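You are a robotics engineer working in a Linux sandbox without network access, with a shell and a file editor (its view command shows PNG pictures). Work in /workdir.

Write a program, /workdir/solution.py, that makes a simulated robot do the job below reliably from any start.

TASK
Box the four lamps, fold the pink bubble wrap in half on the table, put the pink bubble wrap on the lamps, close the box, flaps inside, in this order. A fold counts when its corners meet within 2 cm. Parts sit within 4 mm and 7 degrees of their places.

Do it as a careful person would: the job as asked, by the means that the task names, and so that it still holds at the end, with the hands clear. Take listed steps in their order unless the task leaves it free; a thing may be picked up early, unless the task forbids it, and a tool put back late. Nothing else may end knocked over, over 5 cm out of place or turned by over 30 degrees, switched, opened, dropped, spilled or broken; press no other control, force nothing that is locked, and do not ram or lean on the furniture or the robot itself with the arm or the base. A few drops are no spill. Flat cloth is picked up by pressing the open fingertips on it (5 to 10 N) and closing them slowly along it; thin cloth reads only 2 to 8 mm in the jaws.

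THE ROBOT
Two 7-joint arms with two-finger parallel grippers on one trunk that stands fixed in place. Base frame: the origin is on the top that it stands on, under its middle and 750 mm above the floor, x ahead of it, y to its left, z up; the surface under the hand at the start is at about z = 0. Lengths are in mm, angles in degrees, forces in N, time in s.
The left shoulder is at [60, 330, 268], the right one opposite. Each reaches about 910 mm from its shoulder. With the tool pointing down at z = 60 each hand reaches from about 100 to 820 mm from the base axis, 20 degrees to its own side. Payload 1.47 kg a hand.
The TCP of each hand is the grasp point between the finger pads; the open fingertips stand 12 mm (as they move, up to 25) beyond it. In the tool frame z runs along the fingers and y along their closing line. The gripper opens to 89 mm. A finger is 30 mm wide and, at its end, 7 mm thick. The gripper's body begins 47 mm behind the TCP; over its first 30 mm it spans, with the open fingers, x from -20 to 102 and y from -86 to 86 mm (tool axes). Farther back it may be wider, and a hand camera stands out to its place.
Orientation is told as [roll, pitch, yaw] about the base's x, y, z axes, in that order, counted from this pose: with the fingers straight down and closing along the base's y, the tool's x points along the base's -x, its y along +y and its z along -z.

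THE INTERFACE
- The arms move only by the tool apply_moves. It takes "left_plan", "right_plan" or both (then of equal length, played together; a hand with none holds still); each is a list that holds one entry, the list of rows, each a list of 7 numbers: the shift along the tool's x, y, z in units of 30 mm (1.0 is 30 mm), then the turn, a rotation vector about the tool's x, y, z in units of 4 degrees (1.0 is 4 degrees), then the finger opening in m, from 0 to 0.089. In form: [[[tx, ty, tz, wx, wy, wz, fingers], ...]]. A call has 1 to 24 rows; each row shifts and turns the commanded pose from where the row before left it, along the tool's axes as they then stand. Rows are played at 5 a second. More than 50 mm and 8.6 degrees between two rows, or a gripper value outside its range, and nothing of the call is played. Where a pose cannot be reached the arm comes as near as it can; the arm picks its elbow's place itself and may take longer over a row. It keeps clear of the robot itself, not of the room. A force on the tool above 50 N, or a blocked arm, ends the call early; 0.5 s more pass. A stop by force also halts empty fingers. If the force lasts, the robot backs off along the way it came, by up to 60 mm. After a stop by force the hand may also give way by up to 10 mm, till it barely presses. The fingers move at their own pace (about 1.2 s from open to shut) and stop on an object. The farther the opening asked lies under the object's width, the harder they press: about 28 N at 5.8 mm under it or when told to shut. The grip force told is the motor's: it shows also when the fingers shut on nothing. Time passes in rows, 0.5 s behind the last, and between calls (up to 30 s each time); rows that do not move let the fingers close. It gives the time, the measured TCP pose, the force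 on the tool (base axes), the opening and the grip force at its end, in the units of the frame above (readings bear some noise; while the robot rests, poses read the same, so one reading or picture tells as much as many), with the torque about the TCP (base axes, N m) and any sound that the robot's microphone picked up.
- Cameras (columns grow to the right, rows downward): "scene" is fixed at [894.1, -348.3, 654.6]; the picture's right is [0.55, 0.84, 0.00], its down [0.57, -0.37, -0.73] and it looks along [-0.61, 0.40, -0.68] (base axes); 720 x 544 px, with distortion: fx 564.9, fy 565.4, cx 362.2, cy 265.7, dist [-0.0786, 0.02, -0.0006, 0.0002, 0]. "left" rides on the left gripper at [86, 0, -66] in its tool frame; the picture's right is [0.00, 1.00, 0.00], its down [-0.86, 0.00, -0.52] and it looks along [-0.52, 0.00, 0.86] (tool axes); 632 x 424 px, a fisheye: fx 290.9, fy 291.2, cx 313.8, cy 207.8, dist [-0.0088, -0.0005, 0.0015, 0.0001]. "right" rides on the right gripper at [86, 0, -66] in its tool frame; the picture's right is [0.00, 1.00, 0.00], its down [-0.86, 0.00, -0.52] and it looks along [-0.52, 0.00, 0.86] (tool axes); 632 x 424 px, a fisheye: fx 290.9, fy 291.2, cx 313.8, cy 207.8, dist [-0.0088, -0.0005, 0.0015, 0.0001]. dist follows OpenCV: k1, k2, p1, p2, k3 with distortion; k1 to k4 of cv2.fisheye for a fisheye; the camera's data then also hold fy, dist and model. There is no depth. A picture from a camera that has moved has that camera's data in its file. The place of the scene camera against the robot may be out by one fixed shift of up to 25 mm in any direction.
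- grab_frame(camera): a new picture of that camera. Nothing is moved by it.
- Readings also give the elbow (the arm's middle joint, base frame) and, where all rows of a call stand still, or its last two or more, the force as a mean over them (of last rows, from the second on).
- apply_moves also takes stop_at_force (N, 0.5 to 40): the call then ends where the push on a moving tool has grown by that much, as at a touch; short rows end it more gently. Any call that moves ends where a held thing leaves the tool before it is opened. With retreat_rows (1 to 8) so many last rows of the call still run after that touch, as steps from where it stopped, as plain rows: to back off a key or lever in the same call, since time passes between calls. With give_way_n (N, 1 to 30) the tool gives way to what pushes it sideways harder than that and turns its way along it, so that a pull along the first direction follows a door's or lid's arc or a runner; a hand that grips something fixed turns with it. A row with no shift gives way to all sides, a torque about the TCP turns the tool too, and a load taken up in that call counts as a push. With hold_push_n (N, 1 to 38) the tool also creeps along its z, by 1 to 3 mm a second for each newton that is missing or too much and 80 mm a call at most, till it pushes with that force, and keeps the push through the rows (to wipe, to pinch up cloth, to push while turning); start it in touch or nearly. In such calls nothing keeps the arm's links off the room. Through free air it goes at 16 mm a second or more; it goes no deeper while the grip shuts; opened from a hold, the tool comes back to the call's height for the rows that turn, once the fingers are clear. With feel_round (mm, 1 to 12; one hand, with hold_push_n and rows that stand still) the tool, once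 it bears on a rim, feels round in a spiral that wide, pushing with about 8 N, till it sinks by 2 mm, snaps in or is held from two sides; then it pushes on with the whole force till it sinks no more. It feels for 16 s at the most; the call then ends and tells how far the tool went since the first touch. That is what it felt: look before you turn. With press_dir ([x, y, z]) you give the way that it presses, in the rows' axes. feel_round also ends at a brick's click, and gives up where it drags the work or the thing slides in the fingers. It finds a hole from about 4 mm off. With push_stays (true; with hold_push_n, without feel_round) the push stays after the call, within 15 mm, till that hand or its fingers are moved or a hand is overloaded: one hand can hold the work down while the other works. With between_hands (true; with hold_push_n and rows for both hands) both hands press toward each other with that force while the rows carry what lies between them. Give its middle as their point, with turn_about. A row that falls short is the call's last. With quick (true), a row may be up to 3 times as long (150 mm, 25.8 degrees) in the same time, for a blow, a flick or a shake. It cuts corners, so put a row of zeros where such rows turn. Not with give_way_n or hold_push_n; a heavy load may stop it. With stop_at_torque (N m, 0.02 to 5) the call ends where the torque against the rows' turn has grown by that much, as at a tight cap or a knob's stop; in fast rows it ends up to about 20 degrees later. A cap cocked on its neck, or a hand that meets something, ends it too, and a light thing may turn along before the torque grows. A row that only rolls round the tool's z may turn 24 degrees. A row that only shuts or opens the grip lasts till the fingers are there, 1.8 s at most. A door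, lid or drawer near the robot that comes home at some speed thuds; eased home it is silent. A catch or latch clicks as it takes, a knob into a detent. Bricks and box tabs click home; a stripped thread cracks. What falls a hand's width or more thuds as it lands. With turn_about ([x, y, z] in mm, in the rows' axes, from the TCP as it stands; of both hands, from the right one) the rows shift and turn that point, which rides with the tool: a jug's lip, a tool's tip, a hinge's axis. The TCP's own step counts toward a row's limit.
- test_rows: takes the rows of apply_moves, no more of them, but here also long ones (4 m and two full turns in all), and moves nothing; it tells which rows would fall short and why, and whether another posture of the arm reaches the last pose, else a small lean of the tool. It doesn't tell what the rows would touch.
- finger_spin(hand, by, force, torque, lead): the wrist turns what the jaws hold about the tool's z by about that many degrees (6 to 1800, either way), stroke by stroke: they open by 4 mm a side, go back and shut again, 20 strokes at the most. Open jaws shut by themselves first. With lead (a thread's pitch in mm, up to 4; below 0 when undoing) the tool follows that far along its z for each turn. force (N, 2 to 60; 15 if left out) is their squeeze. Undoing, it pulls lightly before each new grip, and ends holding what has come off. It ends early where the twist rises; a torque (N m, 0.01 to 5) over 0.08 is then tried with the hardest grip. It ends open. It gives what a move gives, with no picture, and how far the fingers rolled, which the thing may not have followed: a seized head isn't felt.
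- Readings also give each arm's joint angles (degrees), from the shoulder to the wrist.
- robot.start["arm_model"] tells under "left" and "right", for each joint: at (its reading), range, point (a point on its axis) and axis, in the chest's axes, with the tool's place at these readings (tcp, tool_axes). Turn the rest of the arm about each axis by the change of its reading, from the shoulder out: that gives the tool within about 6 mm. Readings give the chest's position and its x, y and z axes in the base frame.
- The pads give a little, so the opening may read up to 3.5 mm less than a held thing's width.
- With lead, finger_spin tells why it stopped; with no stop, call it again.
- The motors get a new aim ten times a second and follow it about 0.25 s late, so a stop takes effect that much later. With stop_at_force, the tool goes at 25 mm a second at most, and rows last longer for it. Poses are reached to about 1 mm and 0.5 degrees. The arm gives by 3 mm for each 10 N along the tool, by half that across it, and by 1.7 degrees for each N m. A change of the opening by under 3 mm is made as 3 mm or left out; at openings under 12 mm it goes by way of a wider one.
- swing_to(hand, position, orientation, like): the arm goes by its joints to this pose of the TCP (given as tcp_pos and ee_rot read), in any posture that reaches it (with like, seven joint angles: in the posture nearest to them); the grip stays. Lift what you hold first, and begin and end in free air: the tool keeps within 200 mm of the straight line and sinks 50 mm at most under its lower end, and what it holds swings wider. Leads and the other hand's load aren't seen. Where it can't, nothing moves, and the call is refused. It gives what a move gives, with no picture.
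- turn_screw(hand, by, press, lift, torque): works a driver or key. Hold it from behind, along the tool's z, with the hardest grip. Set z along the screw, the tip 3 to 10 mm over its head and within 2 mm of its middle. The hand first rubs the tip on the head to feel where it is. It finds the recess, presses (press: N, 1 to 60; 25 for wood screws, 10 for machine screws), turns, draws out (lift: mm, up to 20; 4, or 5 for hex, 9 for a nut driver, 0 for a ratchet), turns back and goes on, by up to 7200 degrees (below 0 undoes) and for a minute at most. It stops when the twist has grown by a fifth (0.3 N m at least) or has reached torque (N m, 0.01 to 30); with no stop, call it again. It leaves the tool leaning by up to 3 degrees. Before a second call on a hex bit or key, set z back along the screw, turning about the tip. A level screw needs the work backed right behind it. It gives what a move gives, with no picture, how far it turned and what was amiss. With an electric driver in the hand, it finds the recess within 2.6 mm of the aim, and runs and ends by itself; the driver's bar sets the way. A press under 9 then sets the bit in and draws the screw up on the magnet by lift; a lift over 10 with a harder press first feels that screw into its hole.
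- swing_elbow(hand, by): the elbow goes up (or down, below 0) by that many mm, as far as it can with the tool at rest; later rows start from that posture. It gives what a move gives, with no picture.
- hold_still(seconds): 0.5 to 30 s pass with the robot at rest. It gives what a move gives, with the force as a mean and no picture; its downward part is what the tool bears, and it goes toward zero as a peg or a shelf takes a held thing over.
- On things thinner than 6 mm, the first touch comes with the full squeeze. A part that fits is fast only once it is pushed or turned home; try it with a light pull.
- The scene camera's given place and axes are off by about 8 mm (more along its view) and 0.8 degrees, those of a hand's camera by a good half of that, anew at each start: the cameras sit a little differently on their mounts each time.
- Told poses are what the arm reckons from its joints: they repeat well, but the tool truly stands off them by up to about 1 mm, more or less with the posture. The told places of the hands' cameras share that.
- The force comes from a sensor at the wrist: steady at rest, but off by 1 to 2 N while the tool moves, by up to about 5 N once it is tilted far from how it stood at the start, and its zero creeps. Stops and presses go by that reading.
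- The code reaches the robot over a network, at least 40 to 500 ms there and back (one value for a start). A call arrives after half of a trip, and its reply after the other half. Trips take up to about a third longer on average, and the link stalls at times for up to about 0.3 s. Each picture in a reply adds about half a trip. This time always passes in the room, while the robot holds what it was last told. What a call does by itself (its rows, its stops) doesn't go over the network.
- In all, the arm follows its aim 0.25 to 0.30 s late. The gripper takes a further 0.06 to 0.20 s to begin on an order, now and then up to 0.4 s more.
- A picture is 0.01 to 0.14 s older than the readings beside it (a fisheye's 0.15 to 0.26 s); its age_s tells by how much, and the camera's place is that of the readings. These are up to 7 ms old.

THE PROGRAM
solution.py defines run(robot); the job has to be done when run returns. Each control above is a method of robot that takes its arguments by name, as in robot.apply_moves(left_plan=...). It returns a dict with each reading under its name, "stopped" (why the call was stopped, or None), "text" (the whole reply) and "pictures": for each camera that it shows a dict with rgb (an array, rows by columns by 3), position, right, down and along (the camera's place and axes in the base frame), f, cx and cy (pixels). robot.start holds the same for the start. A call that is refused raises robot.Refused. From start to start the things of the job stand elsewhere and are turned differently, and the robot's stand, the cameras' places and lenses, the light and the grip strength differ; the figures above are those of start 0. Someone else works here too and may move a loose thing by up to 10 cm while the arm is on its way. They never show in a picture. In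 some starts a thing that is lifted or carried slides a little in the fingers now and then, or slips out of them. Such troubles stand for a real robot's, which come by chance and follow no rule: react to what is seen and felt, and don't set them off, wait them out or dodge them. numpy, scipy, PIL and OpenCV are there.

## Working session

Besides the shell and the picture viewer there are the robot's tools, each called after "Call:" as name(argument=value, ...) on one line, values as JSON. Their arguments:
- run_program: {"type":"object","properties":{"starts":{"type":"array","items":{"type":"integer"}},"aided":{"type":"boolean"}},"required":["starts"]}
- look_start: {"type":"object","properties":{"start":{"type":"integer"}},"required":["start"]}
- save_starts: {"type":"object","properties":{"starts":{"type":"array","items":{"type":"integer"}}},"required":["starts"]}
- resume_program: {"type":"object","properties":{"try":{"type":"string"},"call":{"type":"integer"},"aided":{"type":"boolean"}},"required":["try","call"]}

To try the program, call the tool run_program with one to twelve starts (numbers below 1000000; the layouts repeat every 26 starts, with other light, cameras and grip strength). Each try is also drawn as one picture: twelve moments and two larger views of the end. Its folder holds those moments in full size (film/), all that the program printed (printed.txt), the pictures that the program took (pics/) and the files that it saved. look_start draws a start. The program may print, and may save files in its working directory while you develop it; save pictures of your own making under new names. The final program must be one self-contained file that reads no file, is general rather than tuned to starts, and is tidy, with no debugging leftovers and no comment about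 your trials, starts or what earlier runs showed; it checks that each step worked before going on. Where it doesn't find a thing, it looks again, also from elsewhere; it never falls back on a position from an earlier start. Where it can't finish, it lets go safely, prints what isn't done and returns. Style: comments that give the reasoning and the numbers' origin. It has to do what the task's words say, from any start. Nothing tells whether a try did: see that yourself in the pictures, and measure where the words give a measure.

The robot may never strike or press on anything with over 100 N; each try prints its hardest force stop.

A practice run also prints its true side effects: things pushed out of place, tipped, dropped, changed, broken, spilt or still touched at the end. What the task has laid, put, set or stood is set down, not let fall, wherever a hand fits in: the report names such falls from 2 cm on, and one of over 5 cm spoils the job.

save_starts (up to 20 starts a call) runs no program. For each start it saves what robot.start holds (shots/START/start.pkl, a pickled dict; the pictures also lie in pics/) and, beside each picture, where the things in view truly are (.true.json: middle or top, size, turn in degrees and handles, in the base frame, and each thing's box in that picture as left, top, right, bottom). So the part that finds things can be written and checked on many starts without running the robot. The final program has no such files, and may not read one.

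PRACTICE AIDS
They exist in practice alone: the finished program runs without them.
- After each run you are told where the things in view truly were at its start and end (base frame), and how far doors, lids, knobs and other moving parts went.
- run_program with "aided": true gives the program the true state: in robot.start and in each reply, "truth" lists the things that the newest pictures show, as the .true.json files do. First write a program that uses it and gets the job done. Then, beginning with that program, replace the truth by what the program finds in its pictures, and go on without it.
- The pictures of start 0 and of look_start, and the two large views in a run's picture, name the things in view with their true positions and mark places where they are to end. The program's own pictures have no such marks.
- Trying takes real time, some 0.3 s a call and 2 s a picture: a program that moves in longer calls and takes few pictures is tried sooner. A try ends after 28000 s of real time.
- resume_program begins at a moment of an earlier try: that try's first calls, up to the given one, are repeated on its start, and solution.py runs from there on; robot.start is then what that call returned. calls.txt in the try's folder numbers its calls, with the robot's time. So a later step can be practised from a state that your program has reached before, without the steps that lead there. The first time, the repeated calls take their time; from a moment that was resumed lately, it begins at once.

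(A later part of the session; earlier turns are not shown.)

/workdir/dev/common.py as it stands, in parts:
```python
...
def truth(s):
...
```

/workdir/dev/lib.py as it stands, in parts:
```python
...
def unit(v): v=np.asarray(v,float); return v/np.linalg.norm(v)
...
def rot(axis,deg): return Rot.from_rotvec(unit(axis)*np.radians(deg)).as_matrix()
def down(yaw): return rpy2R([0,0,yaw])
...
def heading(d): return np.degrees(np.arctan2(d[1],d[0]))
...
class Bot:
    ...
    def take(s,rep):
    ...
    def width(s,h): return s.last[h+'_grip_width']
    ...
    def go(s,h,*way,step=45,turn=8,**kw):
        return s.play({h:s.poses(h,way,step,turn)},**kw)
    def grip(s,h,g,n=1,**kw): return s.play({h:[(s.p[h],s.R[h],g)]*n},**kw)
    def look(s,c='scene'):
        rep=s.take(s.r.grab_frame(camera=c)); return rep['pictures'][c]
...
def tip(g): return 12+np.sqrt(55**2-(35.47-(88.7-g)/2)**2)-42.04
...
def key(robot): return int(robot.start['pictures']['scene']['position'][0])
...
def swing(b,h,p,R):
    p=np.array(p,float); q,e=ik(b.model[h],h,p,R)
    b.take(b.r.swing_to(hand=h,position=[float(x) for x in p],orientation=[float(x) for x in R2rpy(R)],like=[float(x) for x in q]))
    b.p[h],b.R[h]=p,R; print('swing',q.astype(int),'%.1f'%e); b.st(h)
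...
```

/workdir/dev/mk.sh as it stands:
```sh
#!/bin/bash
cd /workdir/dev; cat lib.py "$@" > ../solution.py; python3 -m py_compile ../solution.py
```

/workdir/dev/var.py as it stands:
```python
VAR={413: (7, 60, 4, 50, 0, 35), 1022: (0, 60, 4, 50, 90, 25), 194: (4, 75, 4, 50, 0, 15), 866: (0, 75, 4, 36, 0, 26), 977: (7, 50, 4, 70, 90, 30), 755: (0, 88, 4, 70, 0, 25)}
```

Call:
run_program(starts=[6,9,22,24,32,35], aided=true)

```text
start 6: the program ran to its end; ended at 86 s after 25 calls; force stops 0; side effects: none; picture: runs/031_start6/film.png
truly, at the start (base frame, mm): mailer box middle [287.0, -130.0, 30.0], turned -87.0 degrees; long wrapped lamp middle [317.0, 308.0, 21.0], turned -89.0 degrees; short wrapped lamp middle [278.0, 231.0, 21.0], turned -91.0 degrees; long wrapped lamp middle [316.0, 160.0, 21.0], turned -85.0 degrees; long wrapped lamp middle [346.0, 66.0, 21.0], turned -69.0 degrees; pink bubble wrap middle [540.0, 165.0, 2.0], its own corners [[458.0, 320.0, 2.0], [458.0, 10.0, 3.0], [622.0, 10.0, 2.0], [622.0, 320.0, 2.0]], 100% lying open; table top [350.0, 100.0, 0.0], turned -90.0 degrees; lamps top [287.0, -130.0, 45.0], turned -87.0 degrees; mailer box lid middle [467.0, -121.0, 60.0], turned to 180.9 degrees (shut 0.0, open 180.0); mailer box tuck flap middle [560.0, -116.0, 74.0], turned to 68.0 degrees (shut 90.0, open 0.0); mailer box left flap middle [283.0, 7.0, 58.0], turned to 180.1 degrees (shut 0.0, open 180.0); white weighing tray middle [295.0, 408.0, 13.0], turned -90.0 degrees; mailer box right flap middle [296.0, -262.0, 76.0], turned to 152.1 degrees (shut 0.0, open 180.0); green pass sticker middle [350.0, 509.0, 1.0], turned -70.0 degrees; green pass sticker middle [300.0, 505.0, 1.0], turned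 -80.0 degrees; sticker sheet middle [300.0, 505.0, 0.0], turned -86.0 degrees
truly, at the end (base frame, mm): mailer box middle [287.0, -130.0, 30.0], turned -87.0 degrees; long wrapped lamp middle [317.0, 308.0, 21.0], turned -89.0 degrees; short wrapped lamp middle [278.0, 231.0, 21.0], turned -91.0 degrees; long wrapped lamp middle [316.0, 160.0, 21.0], turned -85.0 degrees; long wrapped lamp middle [346.0, 66.0, 21.0], turned -69.0 degrees; pink bubble wrap middle [525.0, 296.0, 16.0], its own corners [[431.0, 240.0, 2.0], [470.0, 222.0, 17.0], [630.0, 254.0, 11.0], [590.0, 230.0, 2.0]], 45% lying open; table top [350.0, 100.0, 0.0], turned -90.0 degrees; lamps top [287.0, -130.0, 45.0], turned -87.0 degrees; mailer box right flap middle [296.0, -262.0, 76.0], turned to 152.1 degrees (shut 0.0, open 180.0); marker pen middle [460.0, 520.0, 9.0], turned -70.0 degrees; white weighing tray middle [295.0, 408.0, 13.0], turned -90.0 degrees; blue bin middle [400.0, -482.0, 65.0], turned -96.0 degrees; mailer box lid middle [467.0, -121.0, 60.0], turned to 180.9 degrees (shut 0.0, open 180.0); green pass sticker middle [350.0, 509.0, 1.0], turned -70.0 degrees; packing card middle [580.0, 570.0, 1.0], turned -2.0 degrees; large bubble wrap sheet middle [411.0, -484.0, 24.0], its own corners [[285.0, -373.0, 43.0], [256.0, -564.0, 37.0], [549.0, -594.0, 39.0], [559.0, -402.0, 39.0]], 89% lying open
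truly, parts that move: mailer box lid turns from 0 (shut) to 180 (open) degrees: 180.9 at the start, 180.9 to 180.9 on the way, 180.9 at the end; mailer box tuck flap turns from 90 (shut) to 0 (open) degrees: 68 at the start, 68 to 68 on the way, 68 at the end; mailer box left flap turns from 0 (shut) to 180 (open) degrees: 180.1 at the start, 180.1 to 180.1 on the way, 180.1 at the end; mailer box right flap turns from 0 (shut) to 180 (open) degrees: 152.1 at the start, 152.1 to 152.1 on the way, 152.1 at the end
(7, 60, 4, 50, 0, 35)
pinched 7.6 10.2
laid WRAP [[430, 208, 2], [471, 180, 7], [635, 190, 5], [593, 180, 2]] top 34.0 d [(45, -20), (39, 16)] gaps 50 43
released WRAP [[431, 216, 2], [467, 200, 5], [632, 205, 4], [594, 188, 2]] top 44.0 d [(38, -9), (34, 23)] gaps 40 42
 left t=54.9 pos [530.7 161.2  12.2] err [-0.3  1.2 -1.2] rot [0.1, 0.0, 89.8] F [-0.3  0.1  3. ] w 88.8 gf 0.8 q [ 42  28 -22 121  19  34 -84]
jogged WRAP [[431, 235, 2], [468, 233, 7], [630, 266, 4], [596, 235, 2]] top 45.0 d [(37, -2), (34, 31)] gaps 37 46
 left t=58.2 pos [529.7 217.3  12.1] err [-1.3  1.3 -1.3] rot [0.1, 0.0, 89.8] F [-0.2 -1.9  3.2] w 89.3 gf 0.7 q [ 38  26 -24 124  20  32 -91]
free WRAP [[431, 235, 2], [468, 232, 7], [630, 266, 4], [596, 234, 2]] top 45.0 d [(37, -2), (33, 32)] gaps 37 47
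pinched 9.5 26.1
 WRAP [[446, 219, 14], [488, 228, 7], [629, 257, 19], [592, 244, 3]] top 33.0 d [(43, 1), (37, 6)] gaps 44 42
lifted WRAP [[467, 260, 132], [480, 291, 151], [627, 309, 178], [588, 301, 143]] top 190.0 d [(23, 25), (42, -4)] gaps 39 53
down WRAP [[436, 237, 15], [483, 225, 9], [623, 240, 22], [586, 229, 14]] top 41.0 d [(47, -9), (36, 12)] gaps 49 39
end WRAP [[431, 240, 2], [470, 222, 17], [630, 254, 11], [590, 230, 2]] top 46.0 d [(40, -15), (38, 26)] gaps 45 48

start 9: the program ran to its end; ended at 60 s after 22 calls; force stops 0; side effects: none; picture: runs/031_start9/film.png
truly, at the start (base frame, mm): mailer box middle [296.0, -216.0, 30.0], turned -95.0 degrees; long wrapped lamp middle [280.0, 202.0, 21.0], turned -91.0 degrees; short wrapped lamp middle [310.0, 130.0, 21.0], turned -88.0 degrees; long wrapped lamp middle [307.0, 63.0, 21.0], turned -88.0 degrees; long wrapped lamp middle [345.0, -4.0, 21.0], turned -88.0 degrees; pink bubble wrap middle [540.0, 65.0, 2.0], its own corners [[458.0, 220.0, 2.0], [457.0, -90.0, 3.0], [622.0, -90.0, 2.0], [623.0, 220.0, 2.0]], 100% lying open; table top [350.0, 0.0, 0.0], turned -90.0 degrees; lamps top [296.0, -216.0, 45.0], turned -95.0 degrees; mailer box lid middle [475.0, -233.0, 60.0], turned to 180.9 degrees (shut 0.0, open 180.0); mailer box left flap middle [311.0, -80.0, 58.0], turned to 180.1 degrees (shut 0.0, open 180.0); mailer box tuck flap middle [568.0, -241.0, 74.0], turned to 68.0 degrees (shut 90.0, open 0.0); mailer box right flap middle [286.0, -349.0, 76.0], turned to 152.1 degrees (shut 0.0, open 180.0); white weighing tray middle [295.0, 308.0, 13.0], turned -90.0 degrees; green pass sticker middle [350.0, 408.0, 1.0], turned -70.0 degrees; green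 pass sticker middle [300.0, 405.0, 1.0], turned -80.0 degrees; sticker sheet middle [300.0, 405.0, 0.0], turned -86.0 degrees
truly, at the end (base frame, mm): mailer box middle [296.0, -216.0, 30.0], turned -95.0 degrees; long wrapped lamp middle [280.0, 202.0, 21.0], turned -91.0 degrees; short wrapped lamp middle [310.0, 130.0, 21.0], turned -88.0 degrees; long wrapped lamp middle [307.0, 63.0, 21.0], turned -88.0 degrees; long wrapped lamp middle [345.0, -4.0, 21.0], turned -88.0 degrees; pink bubble wrap middle [539.0, 184.0, 16.0], its own corners [[451.0, 117.0, 2.0], [478.0, 117.0, 16.0], [625.0, 128.0, 5.0], [603.0, 109.0, 2.0]], 47% lying open; table top [350.0, 0.0, 0.0], turned -90.0 degrees; lamps top [296.0, -216.0, 45.0], turned -95.0 degrees; mailer box right flap middle [286.0, -349.0, 76.0], turned to 152.1 degrees (shut 0.0, open 180.0); mailer box lid middle [475.0, -233.0, 60.0], turned to 180.9 degrees (shut 0.0, open 180.0); marker pen middle [460.0, 420.0, 9.0], turned -70.0 degrees; white weighing tray middle [295.0, 308.0, 13.0], turned -90.0 degrees; mailer box left flap middle [311.0, -80.0, 58.0], turned to 180.1 degrees (shut 0.0, open 180.0); mailer box tuck flap middle [568.0, -241.0, 74.0], turned to 68.0 degrees (shut 90.0, open 0.0); green pass sticker middle [350.0, 408.0, 1.0], turned -70.0 degrees; packing card middle [580.0, 470.0, 1.0], turned -2.0 degrees
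truly, parts that move: mailer box lid turns from 0 (shut) to 180 (open) degrees: 180.9 at the start, 180.9 to 180.9 on the way, 180.9 at the end; mailer box left flap turns from 0 (shut) to 180 (open) degrees: 180.1 at the start, 180.1 to 180.1 on the way, 180.1 at the end; mailer box tuck flap turns from 90 (shut) to 0 (open) degrees: 68 at the start, 68 to 68 on the way, 68 at the end; mailer box right flap turns from 0 (shut) to 180 (open) degrees: 152.1 at the start, 152.1 to 152.1 on the way, 152.1 at the end
(0, 60, 4, 50, 90, 25)
pinched 8.0 5.9
laid WRAP [[453, 96, 2], [465, 82, 7], [630, 93, 7], [618, 91, 2]] top 34.0 d [(12, -13), (11, 2)] gaps 19 13
released WRAP [[451, 107, 2], [471, 91, 2], [635, 108, 5], [616, 99, 2]] top 44.0 d [(20, -15), (18, 9)] gaps 26 21
 left t=34.0 pos [543.3  64.2  12. ] err [ 0.   1.2 -1.4] rot [0.3, 0.0, 90.3] F [-0.3  2.   6.6] w 89.2 gf 1.4 q [-10  44  43 106 -41  47 -34]
jogged WRAP [[450, 124, 2], [472, 121, 7], [634, 148, 5], [615, 124, 2]] top 46.0 d [(22, -3), (19, 24)] gaps 23 31
 left t=36.6 pos [541.7 106.5  11.9] err [-1.5 -1.5 -1.5] rot [0.2, 0.1, 90.0] F [ 0.  -3.9  6. ] w 89.2 gf 0.9 q [-16  41  44 111 -40  44 -38]
free WRAP [[450, 124, 2], [472, 120, 7], [634, 148, 5], [615, 124, 2]] top 45.0 d [(22, -4), (19, 24)] gaps 23 31
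pinched 10.4 17.6
 WRAP [[463, 118, 2], [491, 123, 21], [608, 124, 7], [593, 119, 2]] top 33.0 d [(28, 4), (15, 4)] gaps 34 17
lifted WRAP [[496, 161, 105], [500, 174, 131], [599, 169, 142], [553, 170, 114]] top 187.0 d [(9, 12), (49, -8)] gaps 29 54
down WRAP [[460, 112, 2], [485, 112, 8], [606, 109, 7], [595, 107, 2]] top 34.0 d [(24, 0), (10, 2)] gaps 26 12
end WRAP [[451, 117, 2], [478, 117, 16], [625, 128, 5], [603, 109, 2]] top 49.0 d [(26, 1), (20, 20)] gaps 30 29

start 22: the program ran to its end; ended at 61 s after 22 calls; force stops 0; side effects: none; picture: runs/031_start22/film.png
truly, at the start (base frame, mm): mailer box middle [385.0, -196.0, 30.0], turned -95.0 degrees; long wrapped lamp middle [351.0, 259.0, 21.0], turned -84.0 degrees; short wrapped lamp middle [349.0, 186.0, 21.0], turned -89.0 degrees; long wrapped lamp middle [318.0, 110.0, 21.0], turned -87.0 degrees; long wrapped lamp middle [247.0, 6.0, 21.0], turned -68.0 degrees; pink bubble wrap middle [540.0, 115.0, 2.0], its own corners [[458.0, 270.0, 2.0], [458.0, -40.0, 3.0], [622.0, -40.0, 2.0], [622.0, 270.0, 2.0]], 100% lying open; table top [350.0, 50.0, 0.0], turned -90.0 degrees; lamps top [385.0, -196.0, 45.0], turned -95.0 degrees; mailer box left flap middle [399.0, -60.0, 58.0], turned to 180.1 degrees (shut 0.0, open 180.0); mailer box lid middle [564.0, -212.0, 60.0], turned to 180.9 degrees (shut 0.0, open 180.0); mailer box tuck flap middle [657.0, -219.0, 74.0], turned to 68.0 degrees (shut 90.0, open 0.0); white weighing tray middle [295.0, 358.0, 13.0], turned -90.0 degrees; mailer box right flap middle [376.0, -329.0, 76.0], turned to 152.1 degrees (shut 0.0, open 180.0); marker pen middle [460.0, 470.0, 9.0], turned -70.0 degrees; green pass sticker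 middle [350.0, 459.0, 1.0], turned -70.0 degrees; green pass sticker middle [300.0, 455.0, 1.0], turned -80.0 degrees
truly, at the end (base frame, mm): mailer box middle [385.0, -196.0, 30.0], turned -95.0 degrees; long wrapped lamp middle [351.0, 259.0, 21.0], turned -84.0 degrees; short wrapped lamp middle [349.0, 186.0, 21.0], turned -89.0 degrees; long wrapped lamp middle [318.0, 110.0, 21.0], turned -87.0 degrees; long wrapped lamp middle [247.0, 6.0, 21.0], turned -68.0 degrees; pink bubble wrap middle [536.0, 242.0, 18.0], its own corners [[446.0, 182.0, 2.0], [475.0, 167.0, 11.0], [625.0, 183.0, 18.0], [610.0, 174.0, 2.0]], 45% lying open; table top [350.0, 50.0, 0.0], turned -90.0 degrees; lamps top [385.0, -196.0, 45.0], turned -95.0 degrees; mailer box right flap middle [376.0, -329.0, 76.0], turned to 152.1 degrees (shut 0.0, open 180.0); mailer box left flap middle [399.0, -60.0, 58.0], turned to 180.1 degrees (shut 0.0, open 180.0); marker pen middle [460.0, 470.0, 9.0], turned -70.0 degrees; white weighing tray middle [295.0, 358.0, 13.0], turned -90.0 degrees; blue bin middle [400.0, -532.0, 65.0], turned -96.0 degrees; mailer box lid middle [564.0, -212.0, 60.0], turned to 180.9 degrees (shut 0.0, open 180.0); green pass sticker middle [350.0, 459.0, 1.0], turned -70.0 degrees; packing card middle [580.0, 520.0, 1.0], turned -2.0 degrees
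truly, parts that move: mailer box left flap turns from 0 (shut) to 180 (open) degrees: 180.1 at the start, 180.1 to 180.1 on the way, 180.1 at the end; mailer box lid turns from 0 (shut) to 180 (open) degrees: 180.9 at the start, 180.9 to 180.9 on the way, 180.9 at the end; mailer box tuck flap turns from 90 (shut) to 0 (open) degrees: 68 at the start, 68 to 68 on the way, 68 at the end; mailer box right flap turns from 0 (shut) to 180 (open) degrees: 152.1 at the start, 152.1 to 152.1 on the way, 152.1 at the end
(4, 75, 4, 50, 0, 15)
pinched 6.8 23.1
laid WRAP [[454, 157, 2], [459, 133, 7], [624, 141, 7], [618, 151, 2]] top 33.0 d [(5, -23), (6, -9)] gaps 25 13
released WRAP [[452, 170, 2], [464, 136, 3], [628, 149, 3], [616, 161, 2]] top 43.0 d [(13, -33), (12, -11)] gaps 36 17
 left t=30.6 pos [540.  108.1  12.3] err [ 0.   0.1 -1.1] rot [0.1, 0.0, 90.0] F [0.1 2.5 6.1] w 89.2 gf 0.1 q [-19  42  47 111 -44  45 -36]
jogged WRAP [[450, 196, 2], [463, 186, 3], [628, 196, 6], [615, 185, 2]] top 46.0 d [(13, -9), (12, 11)] gaps 16 17
 left t=33.9 pos [539.1 169.   12.1] err [-0.9 -1.  -1.3] rot [0.3, 0.0, 89.7] F [ 0.  -2.6  4.7] w 89.2 gf 0.9 q [-27  39  48 117 -43  43 -42]
free WRAP [[450, 196, 2], [464, 184, 3], [629, 195, 6], [615, 185, 2]] top 45.0 d [(14, -11), (13, 10)] gaps 18 18
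pinched 6.4 14.1
 WRAP [[451, 180, 2], [481, 168, 6], [610, 176, 43], [614, 162, 2]] top 43.0 d [(31, -8), (-5, 13)] gaps 33 44
lifted WRAP [[449, 188, 2], [477, 220, 171], [619, 260, 204], [614, 189, 2]] top 204.0 d [(28, 31), (5, 70)] gaps 174 214
down WRAP [[446, 171, 2], [483, 154, 6], [614, 176, 40], [611, 162, 2]] top 40.0 d [(37, -14), (2, 14)] gaps 41 41
end WRAP [[446, 182, 2], [475, 167, 11], [625, 183, 18], [610, 174, 2]] top 49.0 d [(29, -13), (14, 9)] gaps 34 24

start 24: the program ran to its end; ended at 64 s after 22 calls; force stops 0; side effects: none; picture: runs/031_start24/film.png
truly, at the start (base frame, mm): mailer box middle [333.0, -185.0, 30.0], turned -94.0 degrees; long wrapped lamp middle [291.0, 263.0, 21.0], turned -88.0 degrees; short wrapped lamp middle [287.0, 175.0, 21.0], turned -91.0 degrees; long wrapped lamp middle [346.0, 112.0, 21.0], turned -93.0 degrees; long wrapped lamp middle [351.0, 9.0, 21.0], turned -119.0 degrees; pink bubble wrap middle [540.0, 115.0, 2.0], its own corners [[458.0, 270.0, 2.0], [458.0, -40.0, 3.0], [622.0, -40.0, 2.0], [623.0, 270.0, 2.0]], 100% lying open; table top [350.0, 50.0, 0.0], turned -90.0 degrees; lamps top [333.0, -185.0, 45.0], turned -94.0 degrees; mailer box lid middle [513.0, -197.0, 60.0], turned to 180.9 degrees (shut 0.0, open 180.0); mailer box left flap middle [345.0, -49.0, 58.0], turned to 180.1 degrees (shut 0.0, open 180.0); mailer box tuck flap middle [606.0, -203.0, 74.0], turned to 68.0 degrees (shut 90.0, open 0.0); mailer box right flap middle [327.0, -318.0, 76.0], turned to 152.1 degrees (shut 0.0, open 180.0); white weighing tray middle [295.0, 358.0, 13.0], turned -90.0 degrees; green pass sticker middle [350.0, 458.0, 1.0], turned -70.0 degrees; marker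 pen middle [460.0, 470.0, 9.0], turned -70.0 degrees; green pass sticker middle [300.0, 455.0, 1.0], turned -80.0 degrees
truly, at the end (base frame, mm): mailer box middle [333.0, -185.0, 30.0], turned -94.0 degrees; long wrapped lamp middle [291.0, 263.0, 21.0], turned -88.0 degrees; short wrapped lamp middle [287.0, 175.0, 21.0], turned -91.0 degrees; long wrapped lamp middle [346.0, 112.0, 21.0], turned -93.0 degrees; long wrapped lamp middle [351.0, 9.0, 21.0], turned -119.0 degrees; pink bubble wrap middle [537.0, 239.0, 17.0], its own corners [[448.0, 182.0, 2.0], [469.0, 167.0, 4.0], [633.0, 190.0, 6.0], [611.0, 175.0, 2.0]], 44% lying open; table top [350.0, 50.0, 0.0], turned -90.0 degrees; lamps top [333.0, -185.0, 45.0], turned -94.0 degrees; mailer box right flap middle [327.0, -318.0, 76.0], turned to 152.1 degrees (shut 0.0, open 180.0); marker pen middle [460.0, 470.0, 9.0], turned -70.0 degrees; white weighing tray middle [295.0, 358.0, 13.0], turned -90.0 degrees; mailer box lid middle [513.0, -197.0, 60.0], turned to 180.9 degrees (shut 0.0, open 180.0); mailer box left flap middle [345.0, -49.0, 58.0], turned to 180.1 degrees (shut 0.0, open 180.0); green pass sticker middle [350.0, 458.0, 1.0], turned -70.0 degrees; packing card middle [580.0, 520.0, 1.0], turned -2.0 degrees; blue bin middle [399.0, -532.0, 65.0], turned -96.0 degrees
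truly, parts that move: mailer box lid turns from 0 (shut) to 180 (open) degrees: 180.9 at the start, 180.9 to 180.9 on the way, 180.9 at the end; mailer box left flap turns from 0 (shut) to 180 (open) degrees: 180.1 at the start, 180.1 to 180.1 on the way, 180.1 at the end; mailer box tuck flap turns from 90 (shut) to 0 (open) degrees: 68 at the start, 68 to 68 on the way, 68 at the end; mailer box right flap turns from 0 (shut) to 180 (open) degrees: 152.1 at the start, 152.1 to 152.1 on the way, 152.1 at the end
(0, 75, 4, 36, 0, 26)
pinched 9.7 19.9
laid WRAP [[452, 160, 2], [455, 135, 6], [620, 136, 6], [617, 156, 2]] top 38.0 d [(3, -24), (3, -19)] gaps 25 21
released WRAP [[447, 180, 2], [453, 138, 3], [618, 136, 2], [611, 166, 2]] top 42.0 d [(9, -41), (9, -29)] gaps 42 31
 left t=32.9 pos [531.4 108.8  11.8] err [-0.9  0.8 -1.6] rot [0.4, -0.1, 90.3] F [-1.2  2.   7. ] w 89.2 gf 1.4 q [-19  41  47 113 -44  45 -35]
jogged WRAP [[448, 205, 2], [458, 195, 3], [622, 197, 6], [612, 194, 2]] top 47.0 d [(10, -9), (9, 3)] gaps 14 11
 left t=36.9 pos [530.7 177.8  12.2] err [-1.5 -2.2 -1.2] rot [0.2, 0.0, 90.0] F [-0.1 -3.9  6.4] w 89.2 gf 1.3 q [-29  37  48 120 -43  41 -42]
free WRAP [[448, 206, 2], [462, 183, 3], [627, 192, 6], [612, 193, 2]] top 44.0 d [(15, -21), (15, 0)] gaps 27 16
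pinched 5.3 28.3
 WRAP [[448, 203, 2], [475, 177, 2], [624, 182, 5], [610, 187, 2]] top 38.0 d [(29, -23), (14, -3)] gaps 37 15
lifted WRAP [[449, 195, 3], [481, 222, 155], [629, 248, 165], [611, 193, 2]] top 182.0 d [(30, 27), (16, 55)] gaps 158 173
down WRAP [[449, 181, 2], [478, 163, 4], [629, 184, 14], [611, 174, 2]] top 37.0 d [(29, -16), (17, 10)] gaps 34 24
end WRAP [[448, 182, 2], [469, 167, 4], [633, 190, 6], [611, 175, 2]] top 47.0 d [(21, -14), (21, 15)] gaps 26 27

start 32: the program ran to its end; ended at 76 s after 25 calls; force stops 0; side effects: none; picture: runs/031_start32/film.png
truly, at the start (base frame, mm): mailer box middle [287.0, -130.0, 30.0], turned -87.0 degrees; long wrapped lamp middle [317.0, 308.0, 21.0], turned -89.0 degrees; short wrapped lamp middle [278.0, 231.0, 21.0], turned -91.0 degrees; long wrapped lamp middle [316.0, 160.0, 21.0], turned -85.0 degrees; long wrapped lamp middle [346.0, 66.0, 21.0], turned -69.0 degrees; pink bubble wrap middle [540.0, 165.0, 2.0], its own corners [[458.0, 320.0, 2.0], [458.0, 10.0, 3.0], [622.0, 10.0, 2.0], [622.0, 320.0, 2.0]], 100% lying open; table top [350.0, 100.0, 0.0], turned -90.0 degrees; lamps top [287.0, -130.0, 45.0], turned -87.0 degrees; mailer box lid middle [467.0, -121.0, 60.0], turned to 180.9 degrees (shut 0.0, open 180.0); mailer box tuck flap middle [560.0, -116.0, 74.0], turned to 68.0 degrees (shut 90.0, open 0.0); mailer box left flap middle [283.0, 7.0, 58.0], turned to 180.1 degrees (shut 0.0, open 180.0); white weighing tray middle [295.0, 408.0, 13.0], turned -90.0 degrees; marker pen middle [460.0, 520.0, 9.0], turned -70.0 degrees; mailer box right flap middle [296.0, -262.0, 76.0], turned to 152.1 degrees (shut 0.0, open 180.0); green pass sticker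 middle [350.0, 509.0, 1.0], turned -70.0 degrees; green pass sticker middle [300.0, 505.0, 1.0], turned -80.0 degrees
truly, at the end (base frame, mm): mailer box middle [287.0, -130.0, 30.0], turned -87.0 degrees; long wrapped lamp middle [317.0, 308.0, 21.0], turned -89.0 degrees; short wrapped lamp middle [278.0, 231.0, 21.0], turned -91.0 degrees; long wrapped lamp middle [316.0, 160.0, 21.0], turned -85.0 degrees; long wrapped lamp middle [346.0, 66.0, 21.0], turned -69.0 degrees; pink bubble wrap middle [537.0, 270.0, 14.0], its own corners [[452.0, 211.0, 2.0], [480.0, 197.0, 14.0], [617.0, 207.0, 9.0], [593.0, 198.0, 2.0]], 46% lying open; table top [350.0, 100.0, 0.0], turned -90.0 degrees; lamps top [287.0, -130.0, 45.0], turned -87.0 degrees; mailer box right flap middle [296.0, -262.0, 76.0], turned to 152.1 degrees (shut 0.0, open 180.0); blue bin middle [400.0, -482.0, 65.0], turned -96.0 degrees; marker pen middle [460.0, 520.0, 9.0], turned -70.0 degrees; white weighing tray middle [295.0, 408.0, 13.0], turned -90.0 degrees; mailer box lid middle [467.0, -121.0, 60.0], turned to 180.9 degrees (shut 0.0, open 180.0); large bubble wrap sheet middle [411.0, -484.0, 24.0], its own corners [[285.0, -373.0, 43.0], [256.0, -564.0, 37.0], [549.0, -594.0, 39.0], [559.0, -402.0, 39.0]], 89% lying open; mailer box left flap middle [283.0, 7.0, 58.0], turned to 180.1 degrees (shut 0.0, open 180.0); small bubble wrap sheet middle [417.0, -484.0, 15.0], its own corners [[281.0, -385.0, 15.0], [265.0, -556.0, 15.0], [553.0, -583.0, 14.0], [570.0, -412.0, 15.0]], 100% lying open
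truly, parts that move: mailer box lid turns from 0 (shut) to 180 (open) degrees: 180.9 at the start, 180.9 to 180.9 on the way, 180.9 at the end; mailer box tuck flap turns from 90 (shut) to 0 (open) degrees: 68 at the start, 68 to 68 on the way, 68 at the end; mailer box left flap turns from 0 (shut) to 180 (open) degrees: 180.1 at the start, 180.1 to 180.1 on the way, 180.1 at the end; mailer box right flap turns from 0 (shut) to 180 (open) degrees: 152.1 at the start, 152.1 to 152.1 on the way, 152.1 at the end
(7, 50, 4, 70, 90, 30)
pinched 6.9 14.9
laid WRAP [[447, 194, 2], [479, 164, 6], [642, 190, 10], [612, 188, 2]] top 29.0 d [(33, -28), (29, 3)] gaps 44 31
released WRAP [[447, 193, 2], [470, 171, 3], [634, 187, 7], [611, 184, 2]] top 42.0 d [(24, -20), (22, 4)] gaps 32 24
 left t=51.8 pos [540.1 143.5  12.9] err [-0.4  0.5 -0.5] rot [0.1, -0.3, 89.9] F [-0.5  0.1  3.8] w 89.2 gf 0.8 q [ 44  30 -23 117  19  35 -82]
jogged WRAP [[446, 221, 2], [468, 210, 2], [633, 223, 6], [611, 210, 2]] top 44.0 d [(22, -9), (21, 14)] gaps 25 26
 left t=54.4 pos [538.6 192.9  12.9] err [-1.9 -0.1 -0.5] rot [0.0, -0.2, 89.9] F [ 0.1 -2.8  5.2] w 89.2 gf 1.2 q [ 39  28 -23 121  19  33 -87]
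free WRAP [[446, 221, 2], [469, 206, 3], [633, 219, 6], [611, 210, 2]] top 42.0 d [(23, -13), (21, 10)] gaps 27 24
pinched 12.4 21.8
 WRAP [[477, 215, 2], [492, 211, 5], [595, 205, 6], [580, 212, 2]] top 43.0 d [(15, -3), (15, -6)] gaps 16 17
lifted WRAP [[490, 266, 123], [502, 258, 141], [576, 258, 128], [545, 263, 123]] top 197.0 d [(12, -7), (31, -3)] gaps 23 32
down WRAP [[474, 206, 2], [490, 200, 8], [589, 195, 6], [577, 202, 2]] top 46.0 d [(16, -5), (12, -6)] gaps 18 14
end WRAP [[452, 211, 2], [480, 197, 15], [617, 207, 10], [593, 199, 2]] top 41.0 d [(29, -11), (23, 10)] gaps 34 27

start 35: the program ran to its end; ended at 65 s after 22 calls; force stops 0; side effects: none; picture: runs/031_start35/film.png
truly, at the start (base frame, mm): mailer box middle [296.0, -216.0, 30.0], turned -95.0 degrees; long wrapped lamp middle [280.0, 202.0, 21.0], turned -91.0 degrees; short wrapped lamp middle [310.0, 130.0, 21.0], turned -88.0 degrees; long wrapped lamp middle [307.0, 63.0, 21.0], turned -88.0 degrees; long wrapped lamp middle [345.0, -4.0, 21.0], turned -88.0 degrees; pink bubble wrap middle [540.0, 65.0, 2.0], its own corners [[458.0, 220.0, 2.0], [457.0, -90.0, 3.0], [622.0, -90.0, 2.0], [623.0, 220.0, 2.0]], 100% lying open; table top [350.0, 0.0, 0.0], turned -90.0 degrees; lamps top [296.0, -216.0, 45.0], turned -95.0 degrees; mailer box left flap middle [311.0, -80.0, 58.0], turned to 180.1 degrees (shut 0.0, open 180.0); mailer box lid middle [475.0, -233.0, 60.0], turned to 180.9 degrees (shut 0.0, open 180.0); mailer box tuck flap middle [568.0, -241.0, 74.0], turned to 68.0 degrees (shut 90.0, open 0.0); mailer box right flap middle [286.0, -349.0, 76.0], turned to 152.1 degrees (shut 0.0, open 180.0); white weighing tray middle [295.0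, 308.0, 13.0], turned -90.0 degrees; green pass sticker middle [350.0, 408.0, 1.0], turned -70.0 degrees; green pass sticker middle [300.0, 405.0, 1.0], turned -80.0 degrees; sticker sheet middle [300.0, 405.0, 0.0], turned -86.0 degrees
truly, at the end (base frame, mm): mailer box middle [296.0, -216.0, 30.0], turned -95.0 degrees; long wrapped lamp middle [280.0, 202.0, 21.0], turned -91.0 degrees; short wrapped lamp middle [310.0, 130.0, 21.0], turned -88.0 degrees; long wrapped lamp middle [307.0, 63.0, 21.0], turned -88.0 degrees; long wrapped lamp middle [345.0, -4.0, 21.0], turned -88.0 degrees; pink bubble wrap middle [537.0, 198.0, 16.0], its own corners [[446.0, 131.0, 2.0], [484.0, 126.0, 16.0], [635.0, 157.0, 17.0], [612.0, 129.0, 2.0]], 48% lying open; table top [350.0, 0.0, 0.0], turned -90.0 degrees; lamps top [296.0, -216.0, 45.0], turned -95.0 degrees; mailer box right flap middle [286.0, -349.0, 76.0], turned to 152.1 degrees (shut 0.0, open 180.0); mailer box lid middle [475.0, -233.0, 60.0], turned to 180.9 degrees (shut 0.0, open 180.0); marker pen middle [460.0, 420.0, 9.0], turned -70.0 degrees; white weighing tray middle [295.0, 308.0, 13.0], turned -90.0 degrees; mailer box left flap middle [311.0, -80.0, 58.0], turned to 180.1 degrees (shut 0.0, open 180.0); mailer box tuck flap middle [568.0, -241.0, 74.0], turned to 68.0 degrees (shut 90.0, open 0.0); packing card middle [580.0, 470.0, 1.0], turned -2.0 degrees; green pass sticker middle [350.0, 408.0, 1.0], turned -70.0 degrees
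truly, parts that move: mailer box left flap turns from 0 (shut) to 180 (open) degrees: 180.1 at the start, 180.1 to 180.1 on the way, 180.1 at the end; mailer box lid turns from 0 (shut) to 180 (open) degrees: 180.9 at the start, 180.9 to 180.9 on the way, 180.9 at the end; mailer box tuck flap turns from 90 (shut) to 0 (open) degrees: 68 at the start, 68 to 68 on the way, 68 at the end; mailer box right flap turns from 0 (shut) to 180 (open) degrees: 152.1 at the start, 152.1 to 152.1 on the way, 152.1 at the end
(0, 88, 4, 70, 0, 25)
pinched 8.7 5.9
laid WRAP [[453, 112, 2], [464, 96, 7], [629, 107, 7], [618, 106, 2]] top 33.0 d [(11, -15), (10, 1)] gaps 20 12
released WRAP [[451, 122, 2], [475, 102, 2], [638, 124, 5], [615, 112, 2]] top 43.0 d [(25, -18), (22, 13)] gaps 31 26
 left t=32.8 pos [545.2  75.7  12.3] err [ 0.5  1.7 -1.1] rot [0.1, -0.3, 90.5] F [1.1 1.6 4.9] w 89.1 gf 0.5 q [-11  43  43 107 -41  46 -35]
jogged WRAP [[450, 142, 2], [476, 138, 7], [637, 175, 5], [615, 142, 2]] top 45.0 d [(26, -4), (22, 33)] gaps 27 40
 left t=35.4 pos [543.4 123.9  12.3] err [-1.4 -0.1 -1.1] rot [0.2, -0.1, 90.0] F [ 0.  -2.7  4.7] w 89.1 gf 0.4 q [-18  40  44 112 -40  43 -39]
free WRAP [[450, 142, 2], [476, 137, 7], [637, 174, 6], [615, 142, 2]] top 43.0 d [(26, -5), (22, 32)] gaps 27 39
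pinched 8.4 9.3
 WRAP [[450, 118, 2], [501, 137, 13], [625, 139, 26], [615, 113, 2]] top 35.0 d [(50, 20), (9, 26)] gaps 56 37
lifted WRAP [[437, 147, 10], [494, 189, 178], [631, 215, 200], [601, 140, 2]] top 201.0 d [(46, 44), (17, 76)] gaps 182 214
down WRAP [[448, 113, 2], [497, 127, 14], [627, 140, 33], [613, 112, 2]] top 37.0 d [(48, 14), (13, 28)] gaps 52 44
end WRAP [[446, 131, 2], [484, 125, 16], [635, 157, 17], [612, 129, 2]] top 45.0 d [(38, -5), (22, 28)] gaps 41 39
```

```bash
cd /workdir; cat > dev/wrap1.py <<'E'
def W_(b): return np.array(b.truth['pink bubble wrap']['own_corners'])
def wst(b,tag=''):
    w=b.truth['pink bubble wrap']; C=np.array(w['own_corners'])
    ex=unit(C[3]-C[0]); ey=np.cross(Z,ex)
    d=[(int((C[i]-C[j])@ex),int((C[i]-C[j])@ey)) for i,j in((1,0),(2,3))]
    print(tag,'top%d'%w['top_z'],'z',C[:,2].astype(int).tolist(),'yaw%d'%heading(ex),'d',*d,'gaps %.0f %.0f'%(np.linalg.norm(C[0]-C[1]),np.linalg.norm(C[2]-C[3])))
def pinch(b,h,p,R,g,n=12,f=7,z=80):
    b.go(h,([p[0],p[1],z],R,g),([p[0],p[1],tip(g)+14],))
    b.go(h,([p[0],p[1],tip(g)-5],),step=3,stop_at_force=3)
    b.go(h,(None,None,g,1),(None,None,0,n),(None,None,0,2),hold_push_n=f)
    print('pinched',b.width(h),b.last[h+'_grasp_force'])
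def hold(b,t): b.take(b.r.hold_still(seconds=t))
def lay(b,h,p,sg=1,yaw=180,path=((30,120),(80,70),(120,35),(145,12)),tilt=45):
    b.go(h,(b.p[h]+Z*180,down(yaw)),step=20)
    R=rot([1,0,0],-tilt*sg)@down(yaw)
    def tcp(y,z): return np.array([p[0],p[1]+y*sg,z])-R[:,2]*24
    b.go(h,(tcp(-20,170),R),step=15,turn=6)
    b.go(h,*[(tcp(y,z),) for y,z in path],step=12); wst(b,'laid')
    return R
def letgo(b,h,R,yaw=180,g=25):
    b.grip(h,g); b.go(h,(b.p[h]-R[:,2]*40,),(b.p[h]+Z*120,down(yaw)),step=15); wst(b,'released')
E
cat > dev/e16.py <<'E'
def run(robot):
    b=Bot(robot); h='left'
    psi,g,pre,t=VAR[key(robot)]; print(VAR[key(robot)])
    p=W_(b).mean(0)
    b.go('right',([330,-300,300],down(0))); swing(b,h,[p[0],p[1],200],down(180))
    for dx in pre:
        q=W_(b).mean(0)+[dx,0,0]
        pinch(b,h,q,down(180),g); hold(b,t)
        b.go(h,(b.p[h]+Z*6,),(None,None,g,6),(b.p[h]+Z*80,),step=15); wst(b,'creased'); print(W_(b).astype(int).tolist())
        if dx==pre[0]:
            for k in (5,15): hold(b,k); wst(b,'wait')
    b.look(h); p=W_(b).mean(0)
    pinch(b,h,p,down(180+psi),g)
    R=lay(b,h,p); letgo(b,h,R); b.look(h)
    for k in (5,15): hold(b,k); wst(b,'wait')
E
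python3 - <<'E'
K={9:1022,35:755,24:866,22:194,6:413,32:977}
V={9:(0,60,(55,-55),1),35:(0,40,(60,-60),15),24:(14,60,(),0),22:(7,60,(),0)}
open('/workdir/dev/var.py','w').write('VAR=%r\n'%{K[s]:v for s,v in V.items()})
E
dev/mk.sh var.py wrap1.py e16.py
```

```text
(no output)
```

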